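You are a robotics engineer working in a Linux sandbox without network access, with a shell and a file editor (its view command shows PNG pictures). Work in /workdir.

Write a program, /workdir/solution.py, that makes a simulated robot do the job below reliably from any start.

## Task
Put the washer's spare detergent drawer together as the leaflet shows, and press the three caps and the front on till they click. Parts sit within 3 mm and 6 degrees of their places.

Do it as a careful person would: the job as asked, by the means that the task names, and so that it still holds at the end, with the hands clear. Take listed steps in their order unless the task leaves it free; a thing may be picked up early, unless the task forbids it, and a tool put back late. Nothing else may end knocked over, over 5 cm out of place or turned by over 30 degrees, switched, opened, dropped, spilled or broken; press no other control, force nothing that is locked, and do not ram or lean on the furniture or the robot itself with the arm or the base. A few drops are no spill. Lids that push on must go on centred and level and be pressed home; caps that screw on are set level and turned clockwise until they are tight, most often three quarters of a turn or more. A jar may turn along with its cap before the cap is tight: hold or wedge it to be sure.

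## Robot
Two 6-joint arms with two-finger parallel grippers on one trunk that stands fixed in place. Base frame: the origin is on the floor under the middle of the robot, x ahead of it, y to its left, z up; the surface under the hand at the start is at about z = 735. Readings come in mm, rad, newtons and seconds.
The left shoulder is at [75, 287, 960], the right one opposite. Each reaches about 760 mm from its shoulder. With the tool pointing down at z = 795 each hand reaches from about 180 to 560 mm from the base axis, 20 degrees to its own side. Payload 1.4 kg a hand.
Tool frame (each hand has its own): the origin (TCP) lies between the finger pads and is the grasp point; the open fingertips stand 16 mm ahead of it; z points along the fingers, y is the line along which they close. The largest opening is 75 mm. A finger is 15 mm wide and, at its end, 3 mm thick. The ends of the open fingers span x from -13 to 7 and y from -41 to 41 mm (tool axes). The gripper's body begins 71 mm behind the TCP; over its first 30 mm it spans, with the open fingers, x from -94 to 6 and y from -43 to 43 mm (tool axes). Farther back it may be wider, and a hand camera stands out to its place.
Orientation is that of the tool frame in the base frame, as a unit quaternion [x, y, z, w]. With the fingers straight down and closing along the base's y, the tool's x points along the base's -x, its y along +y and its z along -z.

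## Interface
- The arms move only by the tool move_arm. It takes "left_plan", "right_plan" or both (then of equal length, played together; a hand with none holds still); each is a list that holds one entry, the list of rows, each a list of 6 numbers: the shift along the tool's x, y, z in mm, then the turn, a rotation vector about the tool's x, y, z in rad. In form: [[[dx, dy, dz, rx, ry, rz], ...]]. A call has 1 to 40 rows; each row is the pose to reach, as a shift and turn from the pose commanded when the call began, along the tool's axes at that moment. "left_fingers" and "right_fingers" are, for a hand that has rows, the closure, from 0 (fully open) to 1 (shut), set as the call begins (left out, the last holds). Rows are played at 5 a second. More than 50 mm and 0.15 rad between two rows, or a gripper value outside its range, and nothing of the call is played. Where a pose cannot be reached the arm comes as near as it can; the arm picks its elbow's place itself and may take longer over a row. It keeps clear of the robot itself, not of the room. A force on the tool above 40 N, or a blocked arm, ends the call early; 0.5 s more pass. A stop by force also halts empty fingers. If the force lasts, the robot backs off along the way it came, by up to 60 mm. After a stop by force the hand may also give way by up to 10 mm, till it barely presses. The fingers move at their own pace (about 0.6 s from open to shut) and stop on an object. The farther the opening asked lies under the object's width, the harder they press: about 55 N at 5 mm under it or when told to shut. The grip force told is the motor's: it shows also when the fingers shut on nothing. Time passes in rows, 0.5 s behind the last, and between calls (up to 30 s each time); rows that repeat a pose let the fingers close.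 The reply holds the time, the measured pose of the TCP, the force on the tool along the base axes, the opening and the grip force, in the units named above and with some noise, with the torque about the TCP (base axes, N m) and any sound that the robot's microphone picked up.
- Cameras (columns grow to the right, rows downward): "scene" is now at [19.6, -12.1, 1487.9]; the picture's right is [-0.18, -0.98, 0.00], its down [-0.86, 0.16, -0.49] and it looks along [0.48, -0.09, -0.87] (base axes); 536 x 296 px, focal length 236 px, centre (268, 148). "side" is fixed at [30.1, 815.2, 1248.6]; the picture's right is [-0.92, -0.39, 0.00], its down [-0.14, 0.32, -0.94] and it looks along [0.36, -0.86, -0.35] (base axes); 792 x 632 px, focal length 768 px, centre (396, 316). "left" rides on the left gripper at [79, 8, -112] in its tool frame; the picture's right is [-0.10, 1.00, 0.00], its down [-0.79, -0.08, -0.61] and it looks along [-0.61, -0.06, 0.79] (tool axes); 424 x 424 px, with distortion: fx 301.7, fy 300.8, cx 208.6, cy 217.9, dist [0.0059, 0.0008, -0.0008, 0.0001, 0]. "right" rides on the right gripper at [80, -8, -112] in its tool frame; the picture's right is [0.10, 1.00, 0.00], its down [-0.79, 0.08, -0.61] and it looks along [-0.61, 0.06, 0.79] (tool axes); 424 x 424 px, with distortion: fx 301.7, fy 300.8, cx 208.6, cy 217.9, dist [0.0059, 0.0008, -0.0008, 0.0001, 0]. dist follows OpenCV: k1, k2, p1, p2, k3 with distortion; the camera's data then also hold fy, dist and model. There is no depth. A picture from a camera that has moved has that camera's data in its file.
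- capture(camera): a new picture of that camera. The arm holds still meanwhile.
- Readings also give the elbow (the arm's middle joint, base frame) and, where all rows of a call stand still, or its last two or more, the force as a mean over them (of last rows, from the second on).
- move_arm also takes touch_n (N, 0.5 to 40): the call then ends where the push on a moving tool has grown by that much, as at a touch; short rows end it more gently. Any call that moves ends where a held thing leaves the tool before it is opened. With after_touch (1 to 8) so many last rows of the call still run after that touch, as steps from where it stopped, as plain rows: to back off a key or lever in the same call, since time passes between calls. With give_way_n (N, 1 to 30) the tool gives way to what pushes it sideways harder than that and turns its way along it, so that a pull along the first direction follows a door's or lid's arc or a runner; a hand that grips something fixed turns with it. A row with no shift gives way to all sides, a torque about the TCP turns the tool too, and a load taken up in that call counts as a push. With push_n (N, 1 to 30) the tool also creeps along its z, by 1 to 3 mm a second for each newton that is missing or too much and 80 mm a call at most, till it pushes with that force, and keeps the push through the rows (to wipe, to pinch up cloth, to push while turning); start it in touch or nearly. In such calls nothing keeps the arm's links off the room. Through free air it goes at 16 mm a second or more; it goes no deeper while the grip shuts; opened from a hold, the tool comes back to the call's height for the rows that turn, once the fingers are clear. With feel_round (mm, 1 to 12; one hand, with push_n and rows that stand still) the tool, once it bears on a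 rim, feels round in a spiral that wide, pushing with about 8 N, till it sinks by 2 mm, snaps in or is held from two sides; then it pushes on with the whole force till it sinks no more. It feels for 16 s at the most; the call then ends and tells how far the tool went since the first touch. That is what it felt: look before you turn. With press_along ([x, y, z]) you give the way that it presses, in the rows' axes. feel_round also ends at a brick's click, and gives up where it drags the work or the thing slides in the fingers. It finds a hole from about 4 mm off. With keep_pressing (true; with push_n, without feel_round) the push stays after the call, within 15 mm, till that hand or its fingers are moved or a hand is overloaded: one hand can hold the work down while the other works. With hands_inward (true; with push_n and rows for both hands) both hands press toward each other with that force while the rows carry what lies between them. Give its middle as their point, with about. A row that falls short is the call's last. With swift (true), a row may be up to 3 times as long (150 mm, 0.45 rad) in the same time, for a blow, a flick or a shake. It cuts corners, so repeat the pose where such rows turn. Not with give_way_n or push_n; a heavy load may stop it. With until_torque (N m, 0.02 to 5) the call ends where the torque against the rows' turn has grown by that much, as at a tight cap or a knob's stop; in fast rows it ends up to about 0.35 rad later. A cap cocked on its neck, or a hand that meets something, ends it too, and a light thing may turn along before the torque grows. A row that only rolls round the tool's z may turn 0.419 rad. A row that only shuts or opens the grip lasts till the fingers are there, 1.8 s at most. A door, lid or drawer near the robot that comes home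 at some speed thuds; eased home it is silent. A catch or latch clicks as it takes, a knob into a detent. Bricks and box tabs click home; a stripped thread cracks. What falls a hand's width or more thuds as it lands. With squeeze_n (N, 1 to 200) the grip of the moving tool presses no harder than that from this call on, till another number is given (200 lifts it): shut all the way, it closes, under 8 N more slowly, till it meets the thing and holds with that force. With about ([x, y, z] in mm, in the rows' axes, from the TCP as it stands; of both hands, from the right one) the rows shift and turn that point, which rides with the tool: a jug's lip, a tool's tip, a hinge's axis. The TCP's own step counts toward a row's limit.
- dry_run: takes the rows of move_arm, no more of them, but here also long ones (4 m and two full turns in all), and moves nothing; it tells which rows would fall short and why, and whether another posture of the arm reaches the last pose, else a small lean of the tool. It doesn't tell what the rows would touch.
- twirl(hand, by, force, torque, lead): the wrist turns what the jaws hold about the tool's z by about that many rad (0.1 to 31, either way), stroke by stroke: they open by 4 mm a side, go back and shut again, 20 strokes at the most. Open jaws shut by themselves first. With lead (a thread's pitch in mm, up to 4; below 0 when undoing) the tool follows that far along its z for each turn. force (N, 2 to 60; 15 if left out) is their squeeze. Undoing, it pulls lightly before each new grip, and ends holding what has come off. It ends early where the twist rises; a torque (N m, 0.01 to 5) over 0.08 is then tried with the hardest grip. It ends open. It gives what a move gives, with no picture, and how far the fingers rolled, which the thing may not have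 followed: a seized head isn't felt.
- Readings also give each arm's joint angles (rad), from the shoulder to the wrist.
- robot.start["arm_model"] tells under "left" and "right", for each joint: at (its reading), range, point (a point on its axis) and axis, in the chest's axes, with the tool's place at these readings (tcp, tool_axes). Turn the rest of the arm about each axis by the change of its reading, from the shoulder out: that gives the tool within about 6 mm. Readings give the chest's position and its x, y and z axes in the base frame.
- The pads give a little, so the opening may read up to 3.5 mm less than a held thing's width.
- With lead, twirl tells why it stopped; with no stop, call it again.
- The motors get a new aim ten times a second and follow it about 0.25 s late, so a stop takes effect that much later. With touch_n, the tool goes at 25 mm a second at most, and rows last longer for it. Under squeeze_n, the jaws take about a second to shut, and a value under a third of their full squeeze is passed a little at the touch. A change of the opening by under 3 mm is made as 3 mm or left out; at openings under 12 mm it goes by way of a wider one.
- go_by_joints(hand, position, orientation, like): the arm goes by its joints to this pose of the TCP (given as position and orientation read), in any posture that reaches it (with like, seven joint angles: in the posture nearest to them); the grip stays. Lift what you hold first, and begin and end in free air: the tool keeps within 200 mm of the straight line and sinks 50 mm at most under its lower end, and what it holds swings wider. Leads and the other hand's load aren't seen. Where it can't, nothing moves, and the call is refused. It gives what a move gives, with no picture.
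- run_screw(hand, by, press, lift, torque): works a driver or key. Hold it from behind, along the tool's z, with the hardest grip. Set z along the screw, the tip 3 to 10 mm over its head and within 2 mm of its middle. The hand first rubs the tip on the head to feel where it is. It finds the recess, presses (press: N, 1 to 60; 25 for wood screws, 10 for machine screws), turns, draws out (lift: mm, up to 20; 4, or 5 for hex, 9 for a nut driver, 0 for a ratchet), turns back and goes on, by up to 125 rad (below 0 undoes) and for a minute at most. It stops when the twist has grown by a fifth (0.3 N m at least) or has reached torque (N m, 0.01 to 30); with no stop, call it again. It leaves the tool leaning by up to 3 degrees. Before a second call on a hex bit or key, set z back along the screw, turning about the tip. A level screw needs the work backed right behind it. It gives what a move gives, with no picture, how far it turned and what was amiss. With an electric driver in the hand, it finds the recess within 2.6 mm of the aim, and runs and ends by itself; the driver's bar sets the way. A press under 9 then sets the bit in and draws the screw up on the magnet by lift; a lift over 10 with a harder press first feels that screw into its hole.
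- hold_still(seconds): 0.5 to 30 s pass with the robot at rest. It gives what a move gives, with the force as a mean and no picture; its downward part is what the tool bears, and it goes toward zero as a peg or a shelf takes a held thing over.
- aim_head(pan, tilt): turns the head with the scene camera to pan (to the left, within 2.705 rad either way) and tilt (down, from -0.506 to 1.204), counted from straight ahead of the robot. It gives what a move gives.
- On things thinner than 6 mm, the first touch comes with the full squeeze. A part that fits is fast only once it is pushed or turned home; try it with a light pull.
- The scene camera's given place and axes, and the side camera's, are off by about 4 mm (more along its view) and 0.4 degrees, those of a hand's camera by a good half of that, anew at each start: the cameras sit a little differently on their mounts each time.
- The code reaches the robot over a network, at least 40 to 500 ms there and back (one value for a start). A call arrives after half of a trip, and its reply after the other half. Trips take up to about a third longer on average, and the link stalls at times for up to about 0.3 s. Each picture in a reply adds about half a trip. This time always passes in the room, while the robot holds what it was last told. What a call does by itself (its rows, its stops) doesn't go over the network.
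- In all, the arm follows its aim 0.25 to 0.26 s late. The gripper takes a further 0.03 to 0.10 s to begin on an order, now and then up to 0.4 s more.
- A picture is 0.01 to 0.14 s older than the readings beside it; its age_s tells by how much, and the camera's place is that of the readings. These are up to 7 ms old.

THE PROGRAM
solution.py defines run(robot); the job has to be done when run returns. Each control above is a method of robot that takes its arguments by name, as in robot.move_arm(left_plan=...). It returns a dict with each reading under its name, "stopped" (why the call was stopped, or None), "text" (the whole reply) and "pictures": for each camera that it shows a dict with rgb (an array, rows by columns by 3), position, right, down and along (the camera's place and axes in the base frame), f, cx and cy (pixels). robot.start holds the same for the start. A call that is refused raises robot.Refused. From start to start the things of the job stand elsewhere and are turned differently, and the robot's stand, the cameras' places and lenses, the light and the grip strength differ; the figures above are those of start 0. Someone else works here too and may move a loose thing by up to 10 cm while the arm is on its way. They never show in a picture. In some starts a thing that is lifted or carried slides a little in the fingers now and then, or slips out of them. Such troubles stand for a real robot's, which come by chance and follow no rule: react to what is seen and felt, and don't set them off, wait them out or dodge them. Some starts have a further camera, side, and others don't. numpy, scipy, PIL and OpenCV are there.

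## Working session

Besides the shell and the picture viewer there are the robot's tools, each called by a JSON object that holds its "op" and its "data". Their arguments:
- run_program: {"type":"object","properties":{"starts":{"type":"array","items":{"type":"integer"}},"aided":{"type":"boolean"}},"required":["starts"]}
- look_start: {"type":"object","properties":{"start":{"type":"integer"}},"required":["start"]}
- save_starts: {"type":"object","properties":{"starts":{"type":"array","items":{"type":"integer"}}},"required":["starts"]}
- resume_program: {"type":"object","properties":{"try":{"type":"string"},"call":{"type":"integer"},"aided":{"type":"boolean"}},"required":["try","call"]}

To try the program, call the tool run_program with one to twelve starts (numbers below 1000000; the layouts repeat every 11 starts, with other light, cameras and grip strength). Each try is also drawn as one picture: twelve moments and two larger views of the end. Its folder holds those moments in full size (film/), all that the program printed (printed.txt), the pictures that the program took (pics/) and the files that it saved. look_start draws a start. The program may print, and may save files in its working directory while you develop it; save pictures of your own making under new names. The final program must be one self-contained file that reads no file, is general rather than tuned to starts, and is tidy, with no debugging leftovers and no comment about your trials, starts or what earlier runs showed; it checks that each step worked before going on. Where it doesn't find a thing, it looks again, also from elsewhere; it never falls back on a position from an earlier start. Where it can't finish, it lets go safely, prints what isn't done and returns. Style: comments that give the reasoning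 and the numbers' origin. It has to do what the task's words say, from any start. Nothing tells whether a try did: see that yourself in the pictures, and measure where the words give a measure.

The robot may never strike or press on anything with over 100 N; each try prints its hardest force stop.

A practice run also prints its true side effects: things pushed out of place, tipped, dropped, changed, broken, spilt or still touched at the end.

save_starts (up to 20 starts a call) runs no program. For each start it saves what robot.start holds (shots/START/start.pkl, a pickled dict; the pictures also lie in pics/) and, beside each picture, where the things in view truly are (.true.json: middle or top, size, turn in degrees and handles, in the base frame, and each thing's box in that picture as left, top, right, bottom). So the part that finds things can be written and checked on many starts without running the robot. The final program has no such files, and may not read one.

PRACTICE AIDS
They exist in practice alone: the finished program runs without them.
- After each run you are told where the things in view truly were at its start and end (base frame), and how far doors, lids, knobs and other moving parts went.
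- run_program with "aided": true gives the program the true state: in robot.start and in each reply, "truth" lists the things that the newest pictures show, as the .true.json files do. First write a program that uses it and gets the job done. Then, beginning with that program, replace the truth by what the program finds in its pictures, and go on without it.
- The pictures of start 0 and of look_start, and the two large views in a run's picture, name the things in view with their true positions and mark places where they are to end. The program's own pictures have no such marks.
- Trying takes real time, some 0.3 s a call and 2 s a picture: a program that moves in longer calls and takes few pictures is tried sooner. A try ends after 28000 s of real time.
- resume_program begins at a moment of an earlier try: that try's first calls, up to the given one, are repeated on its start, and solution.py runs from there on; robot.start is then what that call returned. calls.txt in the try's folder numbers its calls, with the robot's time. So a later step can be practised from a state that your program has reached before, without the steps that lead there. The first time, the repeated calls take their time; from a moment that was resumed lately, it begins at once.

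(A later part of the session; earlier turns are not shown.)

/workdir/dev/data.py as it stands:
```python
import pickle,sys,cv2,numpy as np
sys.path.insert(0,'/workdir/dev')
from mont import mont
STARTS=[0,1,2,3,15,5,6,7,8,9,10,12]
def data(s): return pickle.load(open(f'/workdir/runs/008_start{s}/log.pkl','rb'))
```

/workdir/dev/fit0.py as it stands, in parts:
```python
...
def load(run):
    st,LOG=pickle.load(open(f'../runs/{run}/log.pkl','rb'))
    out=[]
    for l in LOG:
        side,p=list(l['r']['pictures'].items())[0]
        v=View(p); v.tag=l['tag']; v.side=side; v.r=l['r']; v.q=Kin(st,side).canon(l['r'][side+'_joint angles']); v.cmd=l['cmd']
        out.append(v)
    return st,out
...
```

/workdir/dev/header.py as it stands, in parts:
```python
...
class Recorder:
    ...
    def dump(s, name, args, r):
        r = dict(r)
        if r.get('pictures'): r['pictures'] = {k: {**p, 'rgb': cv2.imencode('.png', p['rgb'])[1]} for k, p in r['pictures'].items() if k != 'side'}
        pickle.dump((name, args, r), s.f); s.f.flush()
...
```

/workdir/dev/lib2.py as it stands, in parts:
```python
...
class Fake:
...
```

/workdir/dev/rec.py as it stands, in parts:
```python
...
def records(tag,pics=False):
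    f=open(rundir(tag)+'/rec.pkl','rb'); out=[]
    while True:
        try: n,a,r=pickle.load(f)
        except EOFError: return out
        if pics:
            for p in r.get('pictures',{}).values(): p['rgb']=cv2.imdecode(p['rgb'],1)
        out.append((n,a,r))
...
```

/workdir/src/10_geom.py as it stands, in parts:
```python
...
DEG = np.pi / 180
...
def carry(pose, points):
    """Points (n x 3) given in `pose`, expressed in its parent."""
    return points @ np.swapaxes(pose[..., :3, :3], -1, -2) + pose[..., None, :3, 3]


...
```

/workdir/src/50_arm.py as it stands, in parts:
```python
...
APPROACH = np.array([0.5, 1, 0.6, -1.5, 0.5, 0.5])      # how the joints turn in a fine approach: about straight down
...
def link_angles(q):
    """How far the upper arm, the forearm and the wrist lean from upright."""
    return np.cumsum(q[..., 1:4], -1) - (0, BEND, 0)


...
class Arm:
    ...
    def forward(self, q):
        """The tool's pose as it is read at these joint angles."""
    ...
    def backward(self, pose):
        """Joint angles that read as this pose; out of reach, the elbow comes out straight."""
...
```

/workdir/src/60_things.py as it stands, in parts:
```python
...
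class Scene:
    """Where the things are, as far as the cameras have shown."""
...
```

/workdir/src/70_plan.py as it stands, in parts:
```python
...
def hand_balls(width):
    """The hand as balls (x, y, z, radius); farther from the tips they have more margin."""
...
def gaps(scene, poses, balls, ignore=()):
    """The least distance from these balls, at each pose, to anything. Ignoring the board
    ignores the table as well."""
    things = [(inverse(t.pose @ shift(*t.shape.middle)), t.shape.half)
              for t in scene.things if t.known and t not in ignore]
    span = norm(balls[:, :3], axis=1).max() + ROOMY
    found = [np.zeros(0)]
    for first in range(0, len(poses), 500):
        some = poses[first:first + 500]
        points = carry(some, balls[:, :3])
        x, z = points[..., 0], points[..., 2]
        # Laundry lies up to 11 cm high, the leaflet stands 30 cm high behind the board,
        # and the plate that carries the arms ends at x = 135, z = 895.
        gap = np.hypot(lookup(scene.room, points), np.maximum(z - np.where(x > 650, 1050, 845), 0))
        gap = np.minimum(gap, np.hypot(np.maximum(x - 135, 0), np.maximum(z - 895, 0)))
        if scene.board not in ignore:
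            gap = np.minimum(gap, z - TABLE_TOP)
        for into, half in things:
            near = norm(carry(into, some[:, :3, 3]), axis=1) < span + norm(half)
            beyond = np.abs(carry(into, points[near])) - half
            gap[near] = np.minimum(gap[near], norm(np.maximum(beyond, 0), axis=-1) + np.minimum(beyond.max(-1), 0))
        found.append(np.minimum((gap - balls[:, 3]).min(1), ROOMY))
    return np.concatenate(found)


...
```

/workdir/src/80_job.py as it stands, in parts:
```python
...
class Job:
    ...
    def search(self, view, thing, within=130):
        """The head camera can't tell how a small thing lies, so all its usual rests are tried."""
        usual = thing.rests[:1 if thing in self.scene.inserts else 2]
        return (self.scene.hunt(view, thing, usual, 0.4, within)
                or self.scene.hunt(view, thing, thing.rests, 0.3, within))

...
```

```bash
cd /workdir/dev; export OMP_NUM_THREADS=1; cat > t.py <<'E'
from lib2 import *
import collections,re
D=sum([pickle.load(open(f'../runs/010_start{s}/dry.pkl','rb')) for s in (4,8)],[])
print(collections.Counter(re.sub(r'[\d.]+','#',t)[:230] for T,q,t in D).most_common(8))
sc=Scene(Fake(0)); R=sc.arms[1]
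for s in (4,8):
  for inc,tr in pickle.load(open(f'../runs/010_start{s}/creep.pkl','rb'))[:8]:
    print('inc',inc)
    S=np.sign(APPROACH)
    Q=np.array([R.backward(p) for c,q,p in tr]); Cm=np.array([c for c,q,p in tr])
    print('  lag',' | '.join(' '.join('%.2f'%x for x in (c-q)*S/DEG) for c,q in zip(Cm[[0,1,3,5,7,9]],Q[[0,1,3,5,7,9]])))
    e=np.array([p[:3,3]-R.forward(c-(Cm[1]-Q[1]))[:3,3] for c,q,p in tr]); print('  dev',' | '.join(' '.join('%.1f'%x for x in v) for v in e))
E
python3 t.py
```

```text
[('every row is in reach', 480), ("right hand would fall short: row # (row #: the arm would meet the robot's body; short by # mm and # rad; no clear posture reaches the last pose from here)", 46), ("right hand would fall short: row # (row #: the arm would meet the robot's body; short by # mm and # rad; no clear posture reaches the last pose from here; it does with the tool turned by [-#, #, -#] rad about the base axes)", 39), ("right hand would fall short: row # (row #: the arm would meet the robot's body; short by # mm and # rad; no clear posture reaches the last pose from here; it does with the tool turned by [-#, #, #] rad about the base axes)", 37), ("right hand would fall short: row # (row #: the arm would meet the robot's body; short by # mm and # rad; no clear posture reaches the last pose from here; it does with the tool turned by [#, #, #] rad about the base axes)", 26), ("right hand would fall short: row # (row #: the arm would meet the robot's body; short by # mm and # rad; no clear posture reaches the last pose from here; it does with the tool turned by [#, #, -#] rad about the base axes)", 11), ('right hand would fall short: row # (row #: joint # at its end (# is at the shoulder); short by # mm and # rad; another posture of the arm reaches the last pose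)', 4), ("right hand would fall short: row #, # (row #: the arm would meet the robot's body; short by # mm and # rad; no clear posture reaches the last pose from here; it does with the tool turned by [-#, #, -#] rad about the base axes)", 3)]
inc 0.05
  lag 0.35 1.36 0.50 0.52 0.75 0.26 | 0.32 1.36 0.47 0.42 0.83 0.23 | 0.22 1.06 0.62 0.58 0.84 0.36 | 0.16 1.07 0.80 0.67 0.94 0.30 | 0.25 0.99 0.56 0.41 0.71 0.39 | 0.23 0.95 0.67 0.52 0.81 0.37
  dev -0.2 -0.2 0.2 | 0.0 0.0 0.0 | -0.9 0.5 -0.4 | -0.8 -0.0 -1.2 | -0.8 -0.0 -0.8 | -0.4 0.6 -0.5 | 0.3 0.6 -0.6 | -0.8 0.3 -1.9 | -1.2 0.4 -2.2 | -0.7 0.2 -1.8
inc 0.1
  lag 0.39 1.26 0.78 0.87 0.74 0.47 | 0.36 1.21 0.77 0.81 0.74 0.44 | 0.22 1.12 0.71 0.47 0.94 0.53 | 0.26 0.79 0.46 0.40 0.71 0.57 | 0.23 0.87 0.70 0.59 0.83 0.65 | 0.27 1.13 0.29 0.23 0.70 0.36
  dev 0.1 -0.2 0.4 | 0.0 -0.0 -0.0 | 0.2 -0.2 -0.1 | 0.3 0.8 -1.0 | -0.4 0.3 -1.4 | -1.4 -0.4 -3.9 | -0.5 -0.6 -3.0 | -0.8 0.0 -2.6 | -0.1 0.3 -1.6 | -1.0 0.0 -2.4
inc 0.2
  lag 0.24 1.09 0.82 0.67 0.83 0.21 | 0.23 1.16 0.63 0.38 0.83 0.20 | 0.25 1.11 0.49 0.51 0.80 0.33 | 0.30 1.04 0.38 0.31 0.78 0.50 | 0.26 0.89 0.71 0.72 0.82 0.58 | 0.22 1.26 0.46 0.25 0.88 0.43
  dev -0.1 -0.2 0.4 | 0.0 -0.0 0.0 | 0.2 -1.1 -0.5 | -1.0 -1.2 -0.7 | -0.1 -1.1 -0.4 | -0.8 -1.5 -1.6 | -0.6 -0.2 0.5 | -1.0 -1.6 -1.2 | -1.3 -0.7 0.4 | -0.1 -0.4 -0.1
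inc 0.1
  lag 0.12 1.19 0.85 0.80 0.99 0.31 | 0.15 1.21 0.76 0.65 0.91 0.23 | 0.25 1.23 0.59 0.36 0.54 0.33 | 0.25 1.26 0.56 0.32 0.73 0.44 | 0.23 1.28 0.44 0.10 0.85 0.54 | 0.16 1.02 0.66 0.33 0.70 0.59
  dev -0.1 -0.2 0.2 | 0.0 0.0 0.0 | 0.4 -0.3 -0.9 | -0.1 0.4 -0.4 | 0.4 -0.4 -0.8 | 0.3 -0.0 -0.5 | 0.4 -0.1 -0.9 | 0.7 -0.1 -1.0 | 0.1 -0.7 -2.6 | -0.2 0.3 -1.6
inc 0.05
  lag 0.23 0.96 0.46 0.34 0.68 0.54 | 0.25 0.95 0.49 0.29 0.58 0.56 | 0.13 0.96 0.47 0.24 0.78 0.56 | 0.26 1.02 0.61 0.28 0.78 0.68 | 0.29 0.66 0.64 0.34 0.57 0.38 | 0.25 0.80 0.60 0.17 0.64 0.45
  dev -0.2 -0.3 0.0 | -0.0 -0.0 0.0 | -0.1 0.0 -0.1 | -0.0 0.1 -0.1 | 0.4 -0.1 0.3 | 1.1 -0.1 0.7 | 1.4 0.2 1.4 | 0.2 0.0 -1.0 | 0.4 -0.2 -0.8 | 0.8 0.4 -0.6
inc 0.1
  lag 0.13 0.76 0.90 0.49 0.74 0.44 | 0.16 0.80 0.86 0.34 0.55 0.47 | 0.28 0.94 0.86 0.55 0.72 0.59 | 0.10 1.10 0.43 0.17 0.86 0.41 | 0.27 0.72 0.65 0.39 0.68 0.70 | 0.23 0.67 0.86 0.54 0.75 0.43
  dev -0.1 -0.5 0.0 | 0.0 0.0 0.0 | 0.3 -0.9 0.4 | 0.2 -1.3 0.9 | -0.5 -1.3 0.6 | -0.8 -1.1 0.1 | -1.5 -1.8 -2.0 | -0.8 -1.9 -1.1 | -0.1 -1.5 -0.1 | -0.3 -1.4 -0.6
inc 0.2
  lag 0.27 0.82 0.89 0.73 0.62 0.35 | 0.23 0.87 0.84 0.62 0.68 0.31 | 0.18 1.10 0.61 0.36 0.86 0.49 | 0.07 0.77 0.96 0.49 0.78 0.62 | -0.00 1.14 0.52 0.39 0.92 0.32 | 0.04 0.88 0.89 0.67 0.93 0.49
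  dev -0.1 -0.2 -0.0 | 0.0 0.0 -0.0 | 0.1 0.2 0.2 | 0.3 -0.2 0.3 | -0.0 -0.3 -1.0 | 0.5 0.8 -0.3 | -0.4 0.4 -0.4 | -0.8 0.2 0.2 | -0.9 0.1 -0.6 | -0.1 0.2 0.1
inc 0.1
  lag 0.10 1.03 0.71 0.58 1.00 0.29 | 0.09 1.01 0.75 0.60 1.00 0.29 | 0.12 0.85 0.62 0.28 0.82 0.31 | 0.21 1.06 0.63 0.33 0.86 0.52 | 0.17 0.72 0.73 0.47 0.68 0.60 | 0.10 0.85 0.70 0.47 0.82 0.65
  dev -0.1 -0.1 0.0 | -0.0 -0.0 0.0 | -0.7 -0.2 -1.1 | -0.1 0.4 -1.4 | 0.5 0.0 -0.8 | 0.6 -0.1 -0.2 | -0.5 -0.4 -2.3 | -0.4 -0.0 -1.6 | 0.2 0.3 -0.7 | -0.4 0.0 -1.0
inc 0.05
  lag 0.36 1.29 0.61 0.87 0.73 0.45 | 0.38 1.24 0.64 0.77 0.65 0.47 | 0.32 1.21 0.72 0.71 0.76 0.41 | 0.29 1.30 0.62 0.59 0.86 0.50 | 0.30 1.22 0.63 0.59 0.96 0.62 | 0.26 1.37 0.63 0.48 1.07 0.46
  dev -0.3 -0.4 0.2 | -0.0 0.0 0.0 | 0.2 0.4 0.1 | 0.3 0.6 -0.0 | 0.7 0.4 0.5 | 0.4 0.5 0.1 | 0.5 0.6 -0.0 | 0.7 0.1 -0.4 | 0.7 0.8 0.0 | 1.2 0.8 0.4
inc 0.1
  lag 0.22 1.52 0.37 0.46 0.83 0.46 | 0.16 1.37 0.47 0.56 0.83 0.39 | 0.29 1.44 0.41 0.38 0.87 0.64 | 0.39 1.30 0.60 0.55 0.74 0.51 | 0.38 1.29 0.91 0.79 0.95 0.61 | 0.35 0.75 0.85 0.70 0.57 0.58
  dev 0.5 -0.2 0.6 | 0.0 0.0 0.0 | 0.7 0.1 0.3 | 1.3 -0.4 0.2 | 0.7 -0.2 -0.8 | 1.6 -0.4 0.1 | 1.4 0.0 0.6 | 2.5 -0.2 1.1 | 1.4 0.6 0.3 | 0.7 -0.3 -2.4
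inc 0.2
  lag 0.46 1.28 0.76 0.69 0.57 0.69 | 0.45 1.24 0.83 0.72 0.57 0.68 | 0.33 1.51 0.60 0.59 0.91 0.68 | 0.34 1.10 0.96 0.76 0.82 0.57 | 0.25 0.93 0.74 0.44 0.73 0.71 | 0.37 1.13 0.84 0.63 0.80 0.61
  dev -0.1 -0.2 0.0 | -0.0 -0.0 0.0 | -0.7 -0.1 -0.0 | -0.1 -0.3 0.6 | -0.1 -0.3 -0.7 | 0.0 0.3 -0.5 | -1.3 -0.2 -3.6 | -0.9 0.4 -2.5 | -0.7 0.3 -1.9 | 0.1 0.0 -0.8
inc 0.1
  lag 0.30 1.25 0.78 0.68 0.90 0.54 | 0.26 1.29 0.74 0.59 0.98 0.62 | 0.30 0.99 0.70 0.53 0.70 0.53 | 0.23 1.17 0.83 0.64 0.91 0.69 | 0.23 1.24 0.67 0.58 1.03 0.46 | 0.23 1.26 0.45 0.25 0.83 0.58
  dev -0.1 -0.1 -0.0 | 0.0 0.0 -0.0 | -0.3 0.5 -0.2 | -0.9 -0.0 -1.9 | -0.3 -0.0 -1.1 | -0.3 0.3 -0.3 | 0.1 -0.2 -0.2 | -0.4 -0.2 -0.6 | -0.8 0.2 -0.9 | -0.7 0.2 -1.2
inc 0.05
  lag 0.38 1.05 0.73 0.69 0.55 0.61 | 0.39 1.10 0.66 0.60 0.45 0.62 | 0.41 1.15 0.73 0.38 0.57 0.75 | 0.40 1.19 0.57 0.25 0.62 0.86 | 0.28 1.26 0.62 0.26 0.73 0.74 | 0.36 0.99 0.40 0.22 0.63 0.59
  dev 0.1 -0.2 0.0 | -0.0 -0.0 0.0 | 1.4 0.1 0.3 | 1.6 0.3 0.4 | 0.9 0.1 -0.3 | 1.3 -0.0 -0.0 | 1.2 0.2 0.4 | 1.4 0.6 0.5 | 0.2 -0.1 -1.4 | -0.0 -0.4 -1.7
inc 0.1
  lag 0.33 1.11 0.85 0.64 0.83 0.57 | 0.26 1.06 0.82 0.56 0.83 0.50 | 0.15 0.95 1.01 0.63 0.92 0.61 | 0.25 0.71 0.86 0.46 0.72 0.71 | 0.32 0.89 0.95 0.47 0.83 0.77 | 0.45 0.90 0.92 0.47 0.76 0.68
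  dev 0.2 -0.4 0.4 | 0.0 0.0 0.0 | 0.6 -0.6 -0.2 | 0.3 0.6 0.0 | 0.4 0.0 -0.1 | -0.3 0.1 -1.9 | 0.5 -0.4 -1.0 | 0.9 -0.0 -0.6 | 1.0 0.1 -0.2 | 1.1 -0.5 -0.6
inc 0.2
  lag 0.24 0.95 0.87 0.50 0.83 0.59 | 0.21 0.71 0.86 0.50 0.81 0.56 | 0.43 1.09 0.46 0.13 0.64 0.88 | 0.33 1.26 0.38 0.07 0.62 0.78 | 0.45 0.98 0.85 0.37 0.56 1.02 | 0.47 1.09 0.77 0.37 0.73 0.93
  dev 0.7 0.1 1.4 | 0.0 -0.0 0.0 | 0.6 -0.6 0.7 | 0.5 -0.9 0.7 | 0.5 -1.0 1.1 | 0.2 -0.3 1.4 | 0.6 -0.8 0.5 | 1.5 -0.2 1.5 | 1.0 -0.5 1.2 | 1.6 -0.8 1.8
inc 0.1
  lag 0.43 1.13 0.67 0.45 0.57 0.66 | 0.45 1.08 0.60 0.33 0.57 0.67 | 0.49 1.06 0.84 0.55 0.66 0.72 | 0.49 1.11 0.46 0.15 0.64 0.83 | 0.48 1.10 0.56 0.33 0.67 0.71 | 0.40 1.19 0.58 0.33 0.82 0.85
  dev -0.0 0.1 0.6 | -0.0 -0.0 0.0 | 0.5 -0.3 0.5 | 0.8 -0.1 0.8 | -0.0 -0.5 0.1 | 0.3 -0.5 -0.4 | 0.2 -0.7 0.5 | 0.2 -0.5 -0.0 | 0.5 -1.0 0.1 | 0.4 -0.4 0.5
```

```bash
cd /workdir/dev; export OMP_NUM_THREADS=1; cat > t.py <<'E'
from lib2 import *
import collections,re
from scipy.optimize import minimize, differential_evolution
D=sum([pickle.load(open(f'../runs/010_start{s}/dry.pkl','rb')) for s in (4,8)],[])
D=[d for d in D if 'joint' not in d[2]]
T=np.array([d[0] for d in D]); Q=np.array([d[1] for d in D]); bad=np.array(['body' in d[2] for d in D]); print(bad.mean())
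sc=Scene(Fake(0)); R=sc.arms[1]
short=np.array([float(re.search(r'short by ([\d.]+) mm',d[2]).group(1)) if b else 0 for d,b in zip(D,bad)])
cam=carry(T,np.array([[80,0,-111.]]))[:,0]; wr=carry(T,np.array([[-44,0,-166.]]))[:,0]; body=carry(T,np.array([[-80,0,-86.]]))[:,0]
lean=link_angles(Q); 
for i in np.nonzero(bad)[0][::5]: print(T[i,:3,3].round(),'cam',cam[i].round(),'wr',wr[i].round(),'body',body[i].round(),(Q[i]/DEG).round(),short[i])
B=hand_balls(50); P=carry(T,B[:,:3])
g=(np.hypot(np.maximum(P[...,0]-135,0),np.maximum(P[...,2]-895,0))-B[:,3]).min(1)
for lo in range(-15,60,10): m=(g>=lo)&(g<lo+10); print(lo,m.sum(),bad[m].mean().round(2))
print((g>45).sum(),bad[g>45].mean())
pickle.dump((T,Q,bad,short),open('dry2.pkl','wb'))
E
python3 t.py
```

```text
0.2607361963190184
[ 192. -234.  830.] cam [  97. -248.  927.] wr [ 202. -316.  980.] body [ 250. -298.  909.] [ -7. -19. 161.  29.  24.  17.] 5.0
[ 237. -333.  877.] cam [ 118. -301.  937.] wr [ 207. -241. 1019.] body [ 273. -270.  969.] [ 22. -24. 154.  35. -37.   6.] 40.0
[214. -85. 757.] cam [ 178. -176.  852.] wr [196. -65. 926.] body [218. -19. 854.] [ 60.  21. 138.   9.  -5. -17.] 24.0
[ 206. -244.  876.] cam [ 127. -270.  985.] wr [ 230. -203. 1041.] body [ 268. -195.  962.] [ 30. -12. 140.  51.  -8.   1.] 10.0
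[ 216. -305.  760.] cam [ 228. -228.  872.] wr [ 205. -350.  926.] body [ 200. -385.  845.] [-19.   3. 163.  13.   1.  81.] 17.0
[ 212. -199.  831.] cam [ 140. -197.  947.] wr [ 191. -323.  948.] body [ 232. -307.  872.] [-10. -13. 168.  13.  35.  55.] 15.0
[ 206. -219.  763.] cam [ 155. -338.  807.] wr [ 204. -285.  922.] body [ 231. -214.  878.] [  6.   1. 169.  -3.  34. -50.] 11.0
[ 206. -264.  837.] cam [ 126. -269.  949.] wr [ 250. -261. 1003.] body [ 286. -258.  923.] [ 12.  -7. 146.  41.  -0.   8.] 17.0
[ 194. -310.  861.] cam [  97. -372.  935.] wr [ 126. -264. 1012.] body [ 186. -238.  953.] [ 28. -61. 167.  46. -18. -33.] 17.0
[218.  57. 792.] cam [206. -31. 896.] wr [233.  85. 961.] body [238. 127. 884.] [ 66.  42.  91.  43.   4. -13.] 10.0
[281. 108. 755.] cam [293.  10. 851.] wr [179.  74. 889.] body [187. 129. 822.] [ 72.  43. 113.  -7. -17. -70.] 5.0
[204. 156. 842.] cam [184.  57. 933.] wr [ 249.  150. 1007.] body [254. 203. 937.] [67. 51. 63. 54. 14.  5.] 3.0
[ 231. -196.  767.] cam [ 279. -247.  885.] wr [ 248. -119.  920.] body [ 221. -103.  838.] [ 44.  26. 132.  38.  -1. -65.] 6.0
[ 229. -319.  816.] cam [ 260. -310.  949.] wr [ 202. -189.  925.] body [ 190. -211.  841.] [ 38.  15. 150.  37. -30. -73.] 18.0
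[ 247. -342.  810.] cam [ 296. -276.  919.] wr [ 219. -372.  977.] body [ 197. -402.  897.] [-24.  -7. 154.  32.  -1. 104.] 8.0
[ 258. -399.  750.] cam [ 153. -335.  811.] wr [ 256. -303.  893.] body [ 311. -349.  842.] [ -1.  20. 160. -19. -35.  -1.] 51.0
[209. 242. 753.] cam [251. 119. 798.] wr [185. 167. 906.] body [166. 241. 862.] [ 75.  54.  85.   2.   9. -44.] 75.0
[266. 168. 858.] cam [215.  95. 961.] wr [118. 188. 942.] body [164. 224. 877.] [ 83.  55.  71.  37. -50. -54.] 33.0
[ 195. -156.  853.] cam [ 227. -222.  968.] wr [ 180. -103. 1015.] body [166. -76. 933.] [ 59.   1. 135.  48.  -2. -54.] 16.0
[201. -56. 829.] cam [ 245. -138.  929.] wr [220. -23. 996.] body [195.  16. 922.] [ 60.  20. 116.  46.  11. -47.] 14.0
[235.  49. 775.] cam [255. -61. 855.] wr [192.  24. 940.] body [187.  84. 876.] [ 68.  29. 122.   6.   1. -47.] 37.0
[208. -95. 848.] cam [ 177. -194.  938.] wr [ 204.  -89. 1020.] body [221. -38. 950.] [ 56.   1. 134.  32.   2. -18.] 3.0
[232.  23. 750.] cam [290. -86. 809.] wr [213. -37. 910.] body [185.  28. 857.] [ 60.  28. 135. -10.  18. -67.] 41.0
[ 193. -316.  864.] cam [ 228. -303.  995.] wr [ 213. -173.  958.] body [ 192. -199.  877.] [ 40.  15. 141.  62. -23. -50.] 32.0
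[ 236. -353.  761.] cam [ 303. -377.  878.] wr [ 264. -248.  894.] body [ 226. -249.  816.] [ 14.  27. 143.  32. -19. -96.] 5.0
[ 304. -348.  813.] cam [ 182. -303.  853.] wr [ 252. -300.  969.] body [ 323. -330.  927.] [ -0.  -7. 160.  -7. -19.   7.] 12.0
[ 199. -259.  795.] cam [ 171. -210.  920.] wr [ 211. -336.  948.] body [ 224. -352.  863.] [-13.  -3. 160.  25.  12.  57.] 23.0
[ 212. -291.  813.] cam [ 133. -269.  923.] wr [ 258. -274.  977.] body [ 292. -287.  898.] [  8.  -1. 147.  35.  -7.  13.] 13.0
[231.   3. 763.] cam [277. -49. 881.] wr [214.  64. 923.] body [192.  83. 840.] [ 67.  44.  97.  47.  -1. -54.] 32.0
[ 206. -354.  817.] cam [ 137. -285.  913.] wr [ 202. -378.  987.] body [ 239. -410.  914.] [-29. -16. 157.  27.   2.  23.] 16.0
[ 206. -188.  757.] cam [ 254. -310.  796.] wr [ 227. -251.  915.] body [ 199. -179.  874.] [ 16.  12. 157.  14.  38. -97.] 20.0
[ 196. -478.  813.] cam [ 176. -551.  928.] wr [ 216. -431.  977.] body [ 224. -399.  896.] [ -40.    0.  147.   34.   -3. -112.] 11.0
[ 224. -239.  802.] cam [ 264. -264.  930.] wr [ 232. -132.  936.] body [ 211. -133.  851.] [ 44.  22. 135.  46. -12. -60.] 9.0
[ 257. -182.  789.] cam [ 301. -147.  914.] wr [ 170. -115.  921.] body [ 158. -142.  838.] [  59.   18.  145.   29.  -26. -109.] 2.0
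-15 84 0.52
-5 94 0.5
5 93 0.37
15 106 0.26
25 136 0.08
35 115 0.01
45 3 0.0
55 3 0.0
18 0.0
```

```bash
cd /workdir/dev; export OMP_NUM_THREADS=1; cat > t.py <<'E'
from lib2 import *
from scipy.optimize import differential_evolution
T,Q,bad,short=pickle.load(open('dry2.pkl','rb'))
def gap(p):
    X0,Z0,Zl,r1,r2,zt,Rb,Zb,r3=p
    B=np.array([(-44,0,z,r1) for z in np.linspace(-166,zt,5)]+[(80,0,-111,r2),(0,0,0,r3)])
    P=carry(T,B[:,:3]); x,y,z=P[...,0],P[...,1],P[...,2]
    g=np.hypot(np.maximum(x-X0,0),np.maximum(np.maximum(z-Z0,Zl-z),0))
    g2=np.hypot(np.maximum(np.hypot(x-60,np.abs(y)-300)-Rb,0),np.maximum(z-Zb,0))
    return (np.minimum(g,g2)-B[:,3]).min(1)
def loss(p):
    g=gap(p); return np.log1p(np.exp(np.where(bad,g,-g)/3)).sum()
r=differential_evolution(loss,[(100,180),(840,960),(600,890),(30,90),(10,80),(-120,-20),(0,140),(850,1050),(0,80)],seed=1,maxiter=150,tol=1e-3)
print(r.x,r.fun); g=gap(r.x); print(np.sort(g[bad])[-12:],np.sort(g[~bad])[:12])
for i in np.nonzero(bad&(g>6))[0]: print(T[i,:3,3],Q[i]/DEG,short[i],g[i])
E
python3 t.py
```

```text
[176.27 844.63 787.7   49.64  10.58 -54.91  74.51 983.48  22.3 ] 237.95895379248168
[ 7.53  7.82  8.09  8.61  8.94  9.4   9.45 10.49 10.8  11.49 14.15 22.96] [-36.35 -35.46 -26.4  -24.54 -14.93 -14.01 -12.45 -12.23 -12.07 -11.79 -10.72 -10.72]
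[279.26 143.7  807.53] [ 70.09  49.39  75.66  37.02 -27.3   32.82] 15.0 6.558177296149861
[206.39 -25.74 833.87] [ 60.69  23.47 110.36  43.5    0.98   4.95] 4.0 7.819601471613623
[211.76  51.22 847.19] [ 72.98  35.86  88.57  55.15  -4.27 -43.05] 13.0 7.01846546855915
[235.96 203.6  841.24] [ 67.85  35.04 104.87  -0.66  23.8  -87.24] 8.0 6.66872788751639
[276.01 -34.61 783.65] [ 58.71  18.75 138.36  -2.68  -2.86 -61.07] 6.0 9.451492395059091
[ 224.39 -186.62  798.52] [ 13.24  -5.19 160.3   14.4   10.58  77.38] 5.0 11.494973081679348
[ 218.94 -322.61  756.76] [-10.45  12.53 151.84  16.45  -5.81  32.34] 5.0 8.608254422771406
[282.54 177.49 832.08] [ 74.84  63.25  46.66  61.91 -18.3  -64.6 ] 10.0 14.149852022145268
[272.41  80.24 869.03] [ 76.89  28.25 108.8   16.46 -33.29 -53.02] 9.0 22.964084242114772
[ 247.81 -194.11  800.22] [ 40.35   5.91 143.98  28.78   0.05 -68.85] 3.0 7.531110817070974
[207.78 -95.29 848.07] [ 55.67   0.85 134.48  31.64   2.48 -18.28] 3.0 9.39666539420006
[ 236.35 -352.94  761.1 ] [ 14.24  27.25 143.46  32.49 -18.68 -95.52] 5.0 6.638458395209717
[ 223.93 -219.94  817.94] [ 13.87 -14.03 156.57  31.72  -1.9   92.04] 3.0 8.936005634420141
[220.36 -51.91 801.17] [ 57.01  22.32 120.66  32.06   5.45 -20.29] 5.0 8.092689685165894
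[ 259.01 -158.02  816.75] [ 39.43 -15.77 168.02  -8.04   8.01 -66.32] 3.0 6.085628979471089
[ 211.23 -303.32  762.24] [-34.91  33.19 140.1   30.7   25.36  18.54] 4.0 10.488049824845532
[ 262.75 -139.63  858.11] [  49.09  -24.11  163.5     8.02   -1.83 -102.83] 6.0 10.802617847726907
```

```bash
cd /workdir; grep -E "PART|touch|pressed|rests|lowered|Trouble|TEXT" runs/009_start4/printed.txt | cut -c1-150 | awk '!/^(left|right|chest|head|truth)/' | head -90
```

```text
 35   88 PART first divider
 73  171    lowered [-1.18  1.29  2.3  -0.01  0.1   0.06]
 76  175    rests [-2.29 -0.45  0.6   0.58  1.76  2.  ]
 79  183 PART second divider
100  224    lowered [-1.09  1.07  1.46  0.11  0.18  0.02]
103  228    rests [-1.4  -0.36  0.23  0.39  1.79  2.14]
106  235 PART green insert
147  326    lowered [-0.43 -0.67 21.98 -0.04  0.13  0.09]
150  331    rests [ 1.15  0.52 22.29 -0.07 -0.7  -0.11]
153  340 PART yellow insert
189  422    lowered [-0.65 -0.7  22.33  0.15 -0.07  0.07]
192  426    rests [-0.51  0.23 22.62 -0.11 -0.41  0.03]
195  435 PART blue insert
251  554    lowered [-0.27 -0.27 21.81 -0.18  0.15 -0.08]
254  558    rests [0. 0. 0. 0. 0. 0.]
257  567 PART blue cap
Trouble: the blue cap or its seat is not to be seen
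289  647 PART yellow cap
310  695    lowered [ 0.19  0.05 13.77 -0.04 -0.16 -0.05]
313  699    rests [ 0.95 -0.07 15.3   0.05  0.45  0.18]
318  711    touch [-1.  -0.6  0.8 -0.   0.   0. ]
319  714    pressed 12 [-1.  -0.6  0.8 -0.   0.   0. ] clock: 714.3
321  720    touch [-0.  -0.1  1.1  0.2  0.2 -0. ]
322  723    pressed 20 [ 1.6  0.7  4.5  0.   0.5 -0.1] clock: 722.9
324  728    touch [ 0.3  0.2  2.5  0.  -0.1  0. ]
325  732    pressed 28 [ 6.9  3.1 18.1 -1.1  1.7  0.2] clock: 731.5
327  737    touch [ 0.2 -0.2  3.2  0.   0.1  0. ]
328  740       TEXT None heard: snap
328  740    pressed 36 [ 5.2  3.5 16.  -1.3  1.1  0.2] clock: 740.1
330  742    rests [ 1.46 -0.89 -5.19  0.68  1.39  0.77]
333  751 PART green cap
Trouble: the green cap isn't between the fingers
369  817 PART green cap
Trouble: the green cap is not where it was
396  880 PART green cap
462 1033    lowered [-0.04  0.93 11.49  0.18  0.23 -0.04]
465 1038    rests [-0.7  -0.97 14.99 -1.16  0.16 -0.23]
469 1046    touch [-0.6 -0.3  0.  -0.2 -0.   0.2]
470 1050    pressed 12 [-0.4 -0.4 -0.  -0.2  0.   0.2] clock: 1049.5
472 1055    touch [ 0.7 -0.5 -0.1  0.  -0.3 -0.1]
473 1058    pressed 20 [ 1.  -1.   1.5  0.2 -0.  -0. ] clock: 1058.0
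475 1063    touch [ 0.7 -0.8  2.  -0.1  0.  -0.2]
476 1066       TEXT stopped in row 9 (left hand): the force on the tool passed its limit at 62 N (the readings are from after the stop); the commanded
Trouble: the left arm was stopped
479 1069       TEXT None stops so far: 1, the hardest at 62 N
480 1070       TEXT None stops so far: 1, the hardest at 62 N
481 1078       TEXT None stops so far: 1, the hardest at 62 N
483 1078 PART front
484 1084       TEXT None stops so far: 1, the hardest at 62 N
486 1088       TEXT None stops so far: 1, the hardest at 62 N
488 1090       TEXT None stops so far: 1, the hardest at 62 N
490 1093       TEXT None stops so far: 1, the hardest at 62 N
491 1095       TEXT None stops so far: 1, the hardest at 62 N
492 1097       TEXT None stops so far: 1, the hardest at 62 N
493 1099       TEXT None stops so far: 1, the hardest at 62 N
495 1102       TEXT None stops so far: 1, the hardest at 62 N
497 1106       TEXT None stops so far: 1, the hardest at 62 N
498 1109       TEXT None stops so far: 1, the hardest at 62 N
499 1112       TEXT None stops so far: 1, the hardest at 62 N
500 1116       TEXT None stops so far: 1, the hardest at 62 N
501 1119       TEXT None stops so far: 1, the hardest at 62 N
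503 1122       TEXT None stops so far: 1, the hardest at 62 N
504 1126       TEXT None stops so far: 1, the hardest at 62 N
505 1129       TEXT None stops so far: 1, the hardest at 62 N
506 1132       TEXT None stops so far: 1, the hardest at 62 N
507 1135       TEXT None stops so far: 1, the hardest at 62 N
509 1139       TEXT None stops so far: 1, the hardest at 62 N
510 1142       TEXT None stops so far: 1, the hardest at 62 N
512 1146       TEXT None stops so far: 1, the hardest at 62 N
513 1149       TEXT None stops so far: 1, the hardest at 62 N
515 1152       TEXT None stops so far: 1, the hardest at 62 N
517 1156       TEXT None stops so far: 1, the hardest at 62 N
519 1158       TEXT None stops so far: 1, the hardest at 62 N
521 1162       TEXT None stops so far: 1, the hardest at 62 N
522 1165       TEXT None stops so far: 1, the hardest at 62 N
524 1169       TEXT None stops so far: 1, the hardest at 62 N
526 1172       TEXT None stops so far: 1, the hardest at 62 N
528 1175       TEXT None stops so far: 1, the hardest at 62 N
530 1179       TEXT None stops so far: 1, the hardest at 62 N
532 1183       TEXT None stops so far: 1, the hardest at 62 N
533 1186       TEXT None stops so far: 1, the hardest at 62 N
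534 1189       TEXT None stops so far: 1, the hardest at 62 N
535 1192       TEXT None stops so far: 1, the hardest at 62 N
536 1196       TEXT None stops so far: 1, the hardest at 62 N
538 1199       TEXT None stops so far: 1, the hardest at 62 N
540 1202       TEXT None stops so far: 1, the hardest at 62 N
542 1206       TEXT None stops so far: 1, the hardest at 62 N
544 1209       TEXT None stops so far: 1, the hardest at 62 N
545 1212       TEXT None stops so far: 1, the hardest at 62 N
547 1216       TEXT None stops so far: 1, the hardest at 62 N
```

```bash
cd /workdir; export OMP_NUM_THREADS=1; grep -E "PART|gripped|Trouble|TEXT|hop" runs/009_start6/printed.txt | cut -c1-170 | head -60; sed -i 's/np.maximum(x - 135, 0), np.maximum(z - 895, 0)))/np.maximum(x - 135, 0), np.maximum(z - 895, 0)) - 30)/' src/70_plan.py; cd dev; cat t_plan.py
```

```text
 13   37   hop shell right 7.7 3 lean 30 last True [280.   0. 735.]
 15   45   hop shell right 6.6 3 lean 30 last True [280.   0. 735.]
 20   54    gripped 2.8 3
Trouble: the shell has slipped
Trouble: the shell is not to be seen
Trouble: the shell is not to be seen
 47  107 PART first divider
 49  113   hop first divider right 0.9 2.7 lean 0 last True [291. -72. 738.]
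 51  116   hop first divider right 0.4 2.7 lean 0 last True [291. -72. 738.]
 55  123    gripped 2.4 2.7
 84  187 PART second divider
 86  192   hop second divider right 0.9 2.7 lean 0 last True [307.  11. 738.]
 88  195   hop second divider right 0.4 2.7 lean 0 last True [307.  11. 738.]
 92  202    gripped 2.4 2.7
 99  218       TEXT stopped in row 6 (right hand): the held thing left the tool; the commanded pose is now the measured one stopped in row 6 (right hand): the held thing 
Trouble: the right arm was stopped
108  234 PART second divider
Trouble: the second divider is not to be seen
112  239 PART second divider
Trouble: the second divider is not to be seen
116  243 PART blue insert
118  249   hop blue insert left 1.5 56 lean 0 last True [254.  61. 738.]
120  253   hop blue insert left 0.6 56 lean 1 last True [254.  61. 738.]
125  262    gripped 55.5 56
150  321 PART yellow insert
152  328   hop yellow insert left 1.5 56 lean 1 last True [240. -12. 738.]
154  332   hop yellow insert left 0.3 56 lean 1 last True [240. -13. 738.]
158  339    gripped 55.5 56
Trouble: the yellow insert or its seat is not to be seen
175  379 PART green insert
177  388   hop green insert left 18.4 56 lean 19 last False [300. 460. 735.]
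179  393   hop green insert left 18.6 56 lean 34 last False [300. 460. 735.]
181  396   hop green insert left 17.5 56 lean 34 last False [300. 460. 735.]
185  404    gripped 55.4 56
196  424   hop green insert left 1.5 56 lean 0 last True [226. -87. 738.]
198  428   hop green insert left 0.5 56 lean 0 last True [226. -86. 738.]
203  437    gripped 55.4 56
Trouble: the green insert or its seat is not to be seen
214  463 PART green insert
Trouble: the green insert is not to be seen
226  507 PART green insert
Trouble: the green insert is not to be seen
238  549 PART green cap
240  557   hop green cap right 11.8 23.6 lean 30 last True [ 213. -110.  736.]
242  562   hop green cap right 10.7 23.6 lean 30 last True [ 213. -110.  736.]
247  572    gripped 22.9 23.6
Trouble: the green cap or its seat is not to be seen
258  594 PART blue cap
260  604   hop blue cap left 22.5 23.6 lean 40 last False [340. 380. 735.]
262  612   hop blue cap left 21.9 23.6 lean 41 last False [340. 380. 735.]
267  622    gripped 23.0 23.6
278  641   hop blue cap left 1.5 23.6 lean 0 last True [254.  61. 744.]
280  649   hop blue cap left 0.5 23.6 lean 0 last True [254.  61. 744.]
285  658    gripped 22.9 23.6
Trouble: the blue cap or its seat is not to be seen
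298  689 PART green cap
Trouble: the green cap can't be gripped
305  706 PART green cap
Trouble: the green cap can't be gripped
309  712 PART green cap
from lib2 import *
def seat(sc,p):
    if p in sc.dividers: return sc.shell, shift(SLOTS[sc.dividers.index(p)],-30.25,3)
    if p in sc.inserts: return sc.shell, shift(POCKETS[p.colour],30.75,3.35)
    if p in sc.caps: return sc.inserts[sc.caps.index(p)], shift(0,0,8)
    return sc.shell, shift(122.55,0,0.5)
def do(sc,p,goals,prices=0.,host=None):
    out=[]
    for k in range(5):
        t0=time.time(); h=plan(sc,p,goals,prices,host)
        T0=p.pose@h.symmetry@h.grip.tool; T1=h.end@h.grip.tool
        ln=lambda T:np.degrees(np.arccos(np.clip(-T[2,2],-1,1)))
        out.append('%s c%.0f w%.0f l%.0f>%.0f%s %.1fs'%(h.arm.side[0],h.cost,h.grip.width,ln(T0),ln(T1),'' if h.last else ' @%d,%d'%tuple(h.end[:2,3]),time.time()-t0))
        if not np.isfinite(h.cost): out.append('FAIL!!!!'); p.put(None,goals[0],spreads(1,1)); break
        p.put(None,h.end,spreads(1,1))
        if h.last: break
    print('   ',p.name,' ; '.join(out),flush=True)
for s in STARTS[int(sys.argv[1]):11:2]:
    r=Fake(s); sc=Scene(r); sc.survey(sc.overview())
    t0=time.time(); poses,prices,bl=shell_sites(sc)
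    yaw=lambda T:np.degrees(np.arctan2(T[1,0],T[0,0]))
    print(s,'shell',sc.shell.pose[:2,3].round(),round(yaw(sc.shell.pose)),'sites',len(poses),poses[0][:3,3],round(yaw(poses[0])),prices[0].round(1),[b.name for b in bl[0]],'%.1fs'%(time.time()-t0))
    sc.site=poses[0][:2,3]
    for b in bl[0]: do(sc,b,spare_places(sc,b,b.rests[:1]))
    poses,prices,bl=shell_sites(sc); ok=[i for i,b in enumerate(bl) if not b][:60]
    do(sc,sc.shell,poses[ok],prices[ok]-prices[ok].min()); sc.site=sc.shell.pose[:2,3]; print('      ->',sc.shell.pose[:3,3],round(yaw(sc.shell.pose)))
    for step in sc.dividers,sc.inserts,sc.caps,[sc.front]:
        for p in step:
            do(sc,p,(p.host.pose@p.seat)[None],0.,p.host)
```

```bash
cd /workdir; export OMP_NUM_THREADS=1; python3 dev/rec.py 9:4 17-31; python3 dev/rec.py 9:4 474-482;  python3 dev/rec.py 9:6 96-104; python3 - <<'E'
import sys; sys.path.insert(0,'/workdir/dev')
from rec import *
R=records('9:4'); print(R[476][2]['text'][:900]); R=records('9:6'); print(R[99][2]['text'][:700])
for i,(n,a,r) in enumerate(R):
    if r.get('stopped') or 'reach' in r.get('text',''): print(i,r['clock'],r['stopped'],[l for l in r['text'].split('\n') if 'reach' in l][:1])
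E
cd dev; (python3 t_plan.py 0 > o0.txt 2>&1 &) ; python3 t_plan.py 1 > o1.txt 2>&1; sleep 20; cat o0.txt o1.txt | grep -E "FAIL|shell|;" | cut -c1-170
```

```text
17 move l t54.2 rows 8 [454.0, 8.7, 797.1] F[-3.2, 1.7, -0.3] w22.1 g0 
18 capt l 
19 move l t56.8 rows 8 [456.3, -0.3, 774.4] F[2.3, -2.6, -0.1] w22.1 g0 
20 move l t58.8 rows 7 [454.3, 2.0, 771.1] F[1.1, -1.0, -0.5] w22.1 g0 
21 move l t61.3 rows 7 [455.4, 2.7, 770.8] F[-0.6, 1.2, 0.3] w2.8 g24 
22 move l t63.8 rows 9 [450.3, 7.7, 802.5] F[2.7, -1.9, -3.3] w2.8 g24 
23 capt l 
24 move l t67.0 rows 11 [288.6, 15.0, 798.9] F[2.1, -1.5, -2.8] w2.8 g24 
25 capt l 
26 move l t69.5 rows 8 [287.6, 14.5, 767.1] F[-0.4, 0.7, -3.0] w2.8 g24 
27 move l t71.7 rows 8 [289.1, 12.5, 761.6] F[-0.6, 0.8, 2.5] w2.8 g24 
28 move l t73.7 rows 7 [289.2, 12.6, 761.4] F[-1.9, 1.1, 5.9] w2.8 g24 
29 move l t74.7 rows 2 [289.9, 13.0, 761.7] F[-1.2, 1.3, 3.2] w2.8 g24 
30 move l t77.1 rows 7 [290.0, 13.0, 761.7] F[0.1, 1.4, -0.1] w21.8 g0 
31 move l t79.5 rows 9 [289.6, 23.2, 803.4] F[-0.3, 0.9, -0.8] w21.8 g0 
474 move l t1061.2 rows 13 [320.3, 81.9, 843.0] F[-0.5, 0.4, 0.2] w0.0 g42 
475 move l t1063.4 rows 8 [319.2, 82.6, 836.7] F[-0.7, -0.1, 1.2] w0.0 g41 
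476 move l t1065.8 rows 13 [308.7, 83.7, 815.2] F[0.3, 0.0, 1.1] w0.0 g0 stopped in row 9 (left hand): the force on the tool passed its limit at 62 N (the readings are from after the stop); the commanded pose is now the 
477 move l t1067.4 rows 5 [306.3, 86.4, 863.3] F[0.5, 0.4, -3.7] w0.0 g0 
478 go_b l t1068.3 rows 0 [305.9, 86.9, 863.1] F[-0.7, 1.7, -0.1] w0.0 g0 
479 move l t1069.3 rows 2 [305.9, 86.9, 863.0] F[-0.5, 0.0, -0.1] w0.0 g0 
480 move r t1070.3 rows 2 [83.5, -556.9, 996.5] F[0.2, 0.9, -0.8] w42.0 g0 
481 move l t1077.5 rows 33 [83.5, 560.1, 992.2] F[1.0, -0.8, -1.0] w0.0 g0 
482 aim_ r t1078.5 rows 0 [83.5, -556.9, 996.5] F[-0.2, 0.2, -0.5] w42.0 g0 
96 capt r 
97 move r t213.1 rows 13 [307.7, 20.4, 830.1] F[-1.0, -1.9, -0.5] w2.4 g27 
98 move r t216.3 rows 13 [305.8, 20.0, 832.7] F[-3.6, -1.9, 0.6] w2.2 g27 
99 move r t218.0 rows 13 [304.7, 19.2, 831.0] F[0.9, 0.5, 1.6] w0.0 g40 stopped in row 6 (right hand): the held thing left the tool; the commanded pose is now the measured one
100 move r t219.6 rows 5 [303.3, 15.2, 877.5] F[-0.1, -1.2, -2.3] w0.0 g40 
101 go_b r t220.4 rows 0 [303.1, 14.5, 877.0] F[-1.8, -2.4, -0.6] w0.0 g40 
102 move l t221.4 rows 2 [83.0, 559.7, 993.3] F[-0.1, 0.3, -0.3] w75.0 g0 
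103 move r t222.4 rows 2 [303.6, 14.1, 876.8] F[-1.0, -0.4, -0.3] w0.0 g40 
104 move r t224.4 rows 7 [303.9, 13.9, 876.7] F[-0.1, -1.0, -0.4] w15.9 g0 
clock: 1065.8
left_position: [308.7, 83.7, 815.2]
left_orientation: [0.753, 0.657, -0.027, -0.035]
left_wrist_force: [0.3, 0.0, 1.1]
left_moment: [0.02, 0.01, 0.01]
left_width: 0.0
left_gripper_force: 0.0
left_joint angles: [0.796, 0.548, 0.0, 1.81, 0.859, 1.52, -0.913]
left_elbow: [170.1, 188.0, 1185.1]
right_position: [83.4, -557.0, 996.5]
right_orientation: [0.67, 0.74, -0.05, 0.039]
right_wrist_force: [0.2, 0.0, -0.9]
right_moment: [0.01, 0.01, 0.02]
right_width: 42.0
right_gripper_force: 0.1
right_joint angles: [-1.466, -0.002, 0.0, 1.747, 1.269, 1.593, 0.005]
right_elbow: [61.9, -320.0, 1224.1]
left joints allow a turn about the tool's z of: [1.047, -3.142]
chest position: [0.1, -0.2, 960.0]
chest axes: [[1.0, 0.0, 0.0], [0.0, 1.0, 0.0], [0.0, 0.0, 1.0]]
head pan, tilt: [0.002, 0.949]
heard: snap
stops so far: 1, the hardest at 62 N
stopped in row 9 (left hand): the force on the to
clock: 218.0
left_position: [82.6, 559.8, 993.3]
left_orientation: [-0.674, 0.735, 0.047, 0.049]
left_wrist_force: [-0.2, -0.1, 0.7]
left_moment: [-0.02, -0.04, 0.04]
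left_width: 75.0
left_gripper_force: 0.1
left_joint angles: [-1.482, 0.0, 0.0, 1.758, 1.248, 1.574, 0.002]
left_elbow: [61.9, 320.1, 1224.0]
right_position: [304.7, 19.2, 831.0]
right_orientation: [0.09, 0.996, 0.012, 0.002]
right_wrist_force: [0.9, 0.5, 1.6]
right_moment: [-0.07, 0.01, 0.04]
right_width: 0.0
right_gripper_force: 40.3
right_joint angles: [0.819, 0.675, 0.0, 1.52, 0.925, 1.559, 0.998]
right_elbow: [185.9, -165.0, 1166.1]
right joints allow a turn about the tool's z of: [1.047, -3.142]
chest position: [0.0, 0.2, 
99 218.0 stopped in row 6 (right hand): the held thing left the tool; the commanded pose is now the measured one []
380 855.9 stopped in row 9 (left hand): the held thing left the tool; the commanded pose is now the measured one []
0 shell [447. -33.] -81 sites 48 [280. -20. 735.] 100 28.5 [] 0.8s
    shell r c3 w3 l15>15 0.1s
    blue insert l c17 w56 l21>30 @320,380 0.4s ; l c3 w56 l0>0 0.1s
    green cap r c43 w24 l11>10 @300,-480 1.1s ; r c23 w24 l40>45 @300,-460 1.2s ; r c2 w24 l0>0 0.1s
    front r c57 w53 l45>45 @324,-470 0.3s ; r c37 w27 l15>15 @303,-486 0.2s ; r c22 w27 l45>45 @296,-460 0.2s ; r c2 w27 l0>0 0.1s
2 shell [454. 235.] -12 sites 80 [300.   0. 735.] 90 51.1 [] 1.5s
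    shell l c5 w3 l0>0 0.2s
    blue insert l c25 w3 l39>45 @360,300 0.4s ; l c3 w56 l0>0 0.1s
    green cap r c44 w42 l15>5 @378,-270 0.8s ; l c23 w24 l40>45 @360,300 0.8s ; l c2 w24 l0>0 0.1s
    yellow cap r c16 w24 l31>30 @360,-260 0.8s ; r c2 w24 l0>0 0.1s
    blue cap l c50 w24 l33>34 @340,379 0.9s ; l c24 w24 l36>50 @360,300 0.9s ; l c2 w24 l0>0 0.1s
    front l c47 w53 l46>45 @364,309 0.3s ; l c22 w27 l45>45 @336,398 0.3s ; l c2 w27 l0>0 0.1s
15 shell [454. -10.] -91 sites 80 [270.   0. 735.] 90 24.5 [] 1.0s
    shell l c27 w3 l15>15 0.2s
    blue insert r c20 w3 l27>30 @300,-460 0.4s ; r c3 w56 l0>0 0.1s
    green cap r c43 w42 l6>5 @300,-480 1.0s ; r c23 w24 l40>45 @300,-460 1.0s ; r c2 w24 l0>0 0.1s
6 shell [547.   1.] 78 sites 80 [270.   0. 735.] 90 18.1 [] 1.0s
    shell r c5 w3 l30>30 0.2s
    green insert l c19 w56 l36>45 @440,140 0.4s ; l c2 w56 l0>0 0.1s
    yellow cap r c44 w42 l3>5 @310,-361 1.0s ; r c24 w24 l36>50 @340,300 1.1s ; l c2 w24 l0>0 0.1s
    blue cap l c23 w24 l41>45 @340,380 1.1s ; l c2 w24 l0>0 0.1s
8 shell [582.  42.] 74 sites 80 [300.   0. 735.] 80 20.6 [] 1.2s
    shell r c8 w3 l45>45 0.2s
    green cap r c43 w24 l3>5 @358,-409 0.8s ; r c23 w24 l40>45 @340,-420 0.8s ; r c2 w24 l0>0 0.1s
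    blue cap l c46 w42 l16>5 @370,281 0.7s ; l c23 w24 l40>45 @360,300 0.8s ; l c2 w24 l0>0 0.1s
    front r c16 w27 l11>15 @343,-420 0.3s ; r c3 w27 l0>0 0.1s
10 shell [594.  45.] 3 sites 80 [300.   0. 735.] 90 33.2 [] 1.2s
    shell l c6 w3 l30>30 0.2s
    blue insert l c22 w3 l42>45 @360,300 0.4s ; l c2 w56 l0>0 0.1s
    green cap r c28 w24 l36>50 @340,-400 0.7s ; r c2 w24 l0>0 0.1s
    blue cap l c23 w24 l41>45 @360,300 0.7s ; l c2 w24 l0>0 0.1s
    front r c44 w53 l45>45 @364,-410 0.3s ; r c23 w27 l45>45 @336,-400 0.3s ; r c3 w27 l0>0 0.1s
1 shell [ 519. -126.] -90 sites 80 [300.   0. 735.] 90 36.3 [] 1.0s
    shell r c2 w3 l15>15 0.2s
    yellow insert l c16 w56 l31>30 @360,300 0.4s ; l c2 w56 l0>0 0.1s
    blue insert l c21 w56 l41>45 @360,300 0.4s ; l c3 w56 l0>0 0.1s
    green cap r c49 w42 l45>5 @320,-460 0.7s ; r c23 w24 l40>45 @320,-440 0.8s ; r c2 w24 l0>0 0.1s
    blue cap l c23 w24 l40>45 @360,300 0.8s ; l c2 w24 l0>0 0.1s
    front r c51 w53 l45>45 @364,-310 0.3s ; r c30 w27 l45>45 @343,-301 0.3s ; r c10 w27 l15>15 0.1s
3 shell [456. -55.] -87 sites 80 [270.   0. 735.] 90 28.5 [] 1.1s
    shell r c4 w3 l15>15 0.2s
    green insert l c20 w56 l42>45 @340,360 0.4s ; l c2 w56 l0>0 0.1s
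    blue insert l c16 w56 l27>30 @440,-140 0.5s ; r c2 w56 l0>0 0.1s
    green cap r c41 w24 l24>19 @450,-158 1.0s ; l c23 w24 l40>45 @360,340 1.1s ; l c2 w24 l0>0 0.1s
5 shell [438. 243.] -38 sites 80 [300.   0. 735.] 90 35.8 [] 1.5s
    shell l c5 w3 l0>0 0.2s
    green insert l c22 w3 l36>45 @360,300 0.4s ; l c2 w56 l0>0 0.1s
    yellow cap r c16 w24 l31>30 @360,-260 0.8s ; r c2 w24 l0>0 0.1s
    blue cap l c52 w18 l34>34 @340,379 0.8s ; l c24 w24 l36>50 @360,300 0.8s ; l c2 w24 l0>0 0.1s
    front l c45 w53 l45>45 @364,309 0.3s ; l c22 w27 l45>45 @336,398 0.2s ; l c2 w27 l0>0 0.1s
7 shell [504. 153.] -9 sites 80 [300.   0. 735.] 90 39.6 [] 1.2s
    shell l c3 w3 l0>0 0.2s
    green insert l c26 w3 l28>30 @360,300 0.4s ; l c10 w56 l15>15 0.1s
    blue insert l c22 w3 l43>45 @360,300 0.4s ; l c2 w56 l0>0 0.1s
    green cap r c24 w24 l42>45 @360,-300 0.8s ; r c2 w24 l0>0 0.1s
    blue cap l c45 w42 l16>5 @378,310 0.8s ; l c23 w24 l40>45 @360,300 0.8s ; l c2 w24 l0>0 0.1s
    front r c16 w27 l24>30 @363,-298 0.3s ; r c2 w27 l0>0 0.1s
9 shell [584.  41.] 5 sites 80 [320. -40. 735.] -90 16.6 [] 1.3s
    shell l c4 w3 l30>30 0.2s
    green cap r c24 w24 l41>45 @400,140 1.1s ; l c2 w24 l0>0 0.1s
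    blue cap l c23 w24 l41>45 @360,300 1.2s ; l c2 w24 l0>0 0.1s
    front r c59 w53 l18>15 @362,-386 0.3s ; r c44 w53 l45>45 @364,-410 0.3s ; r c23 w27 l45>45 @336,-400 0.3s ; r c3 w27 l0>0 0.1s
```

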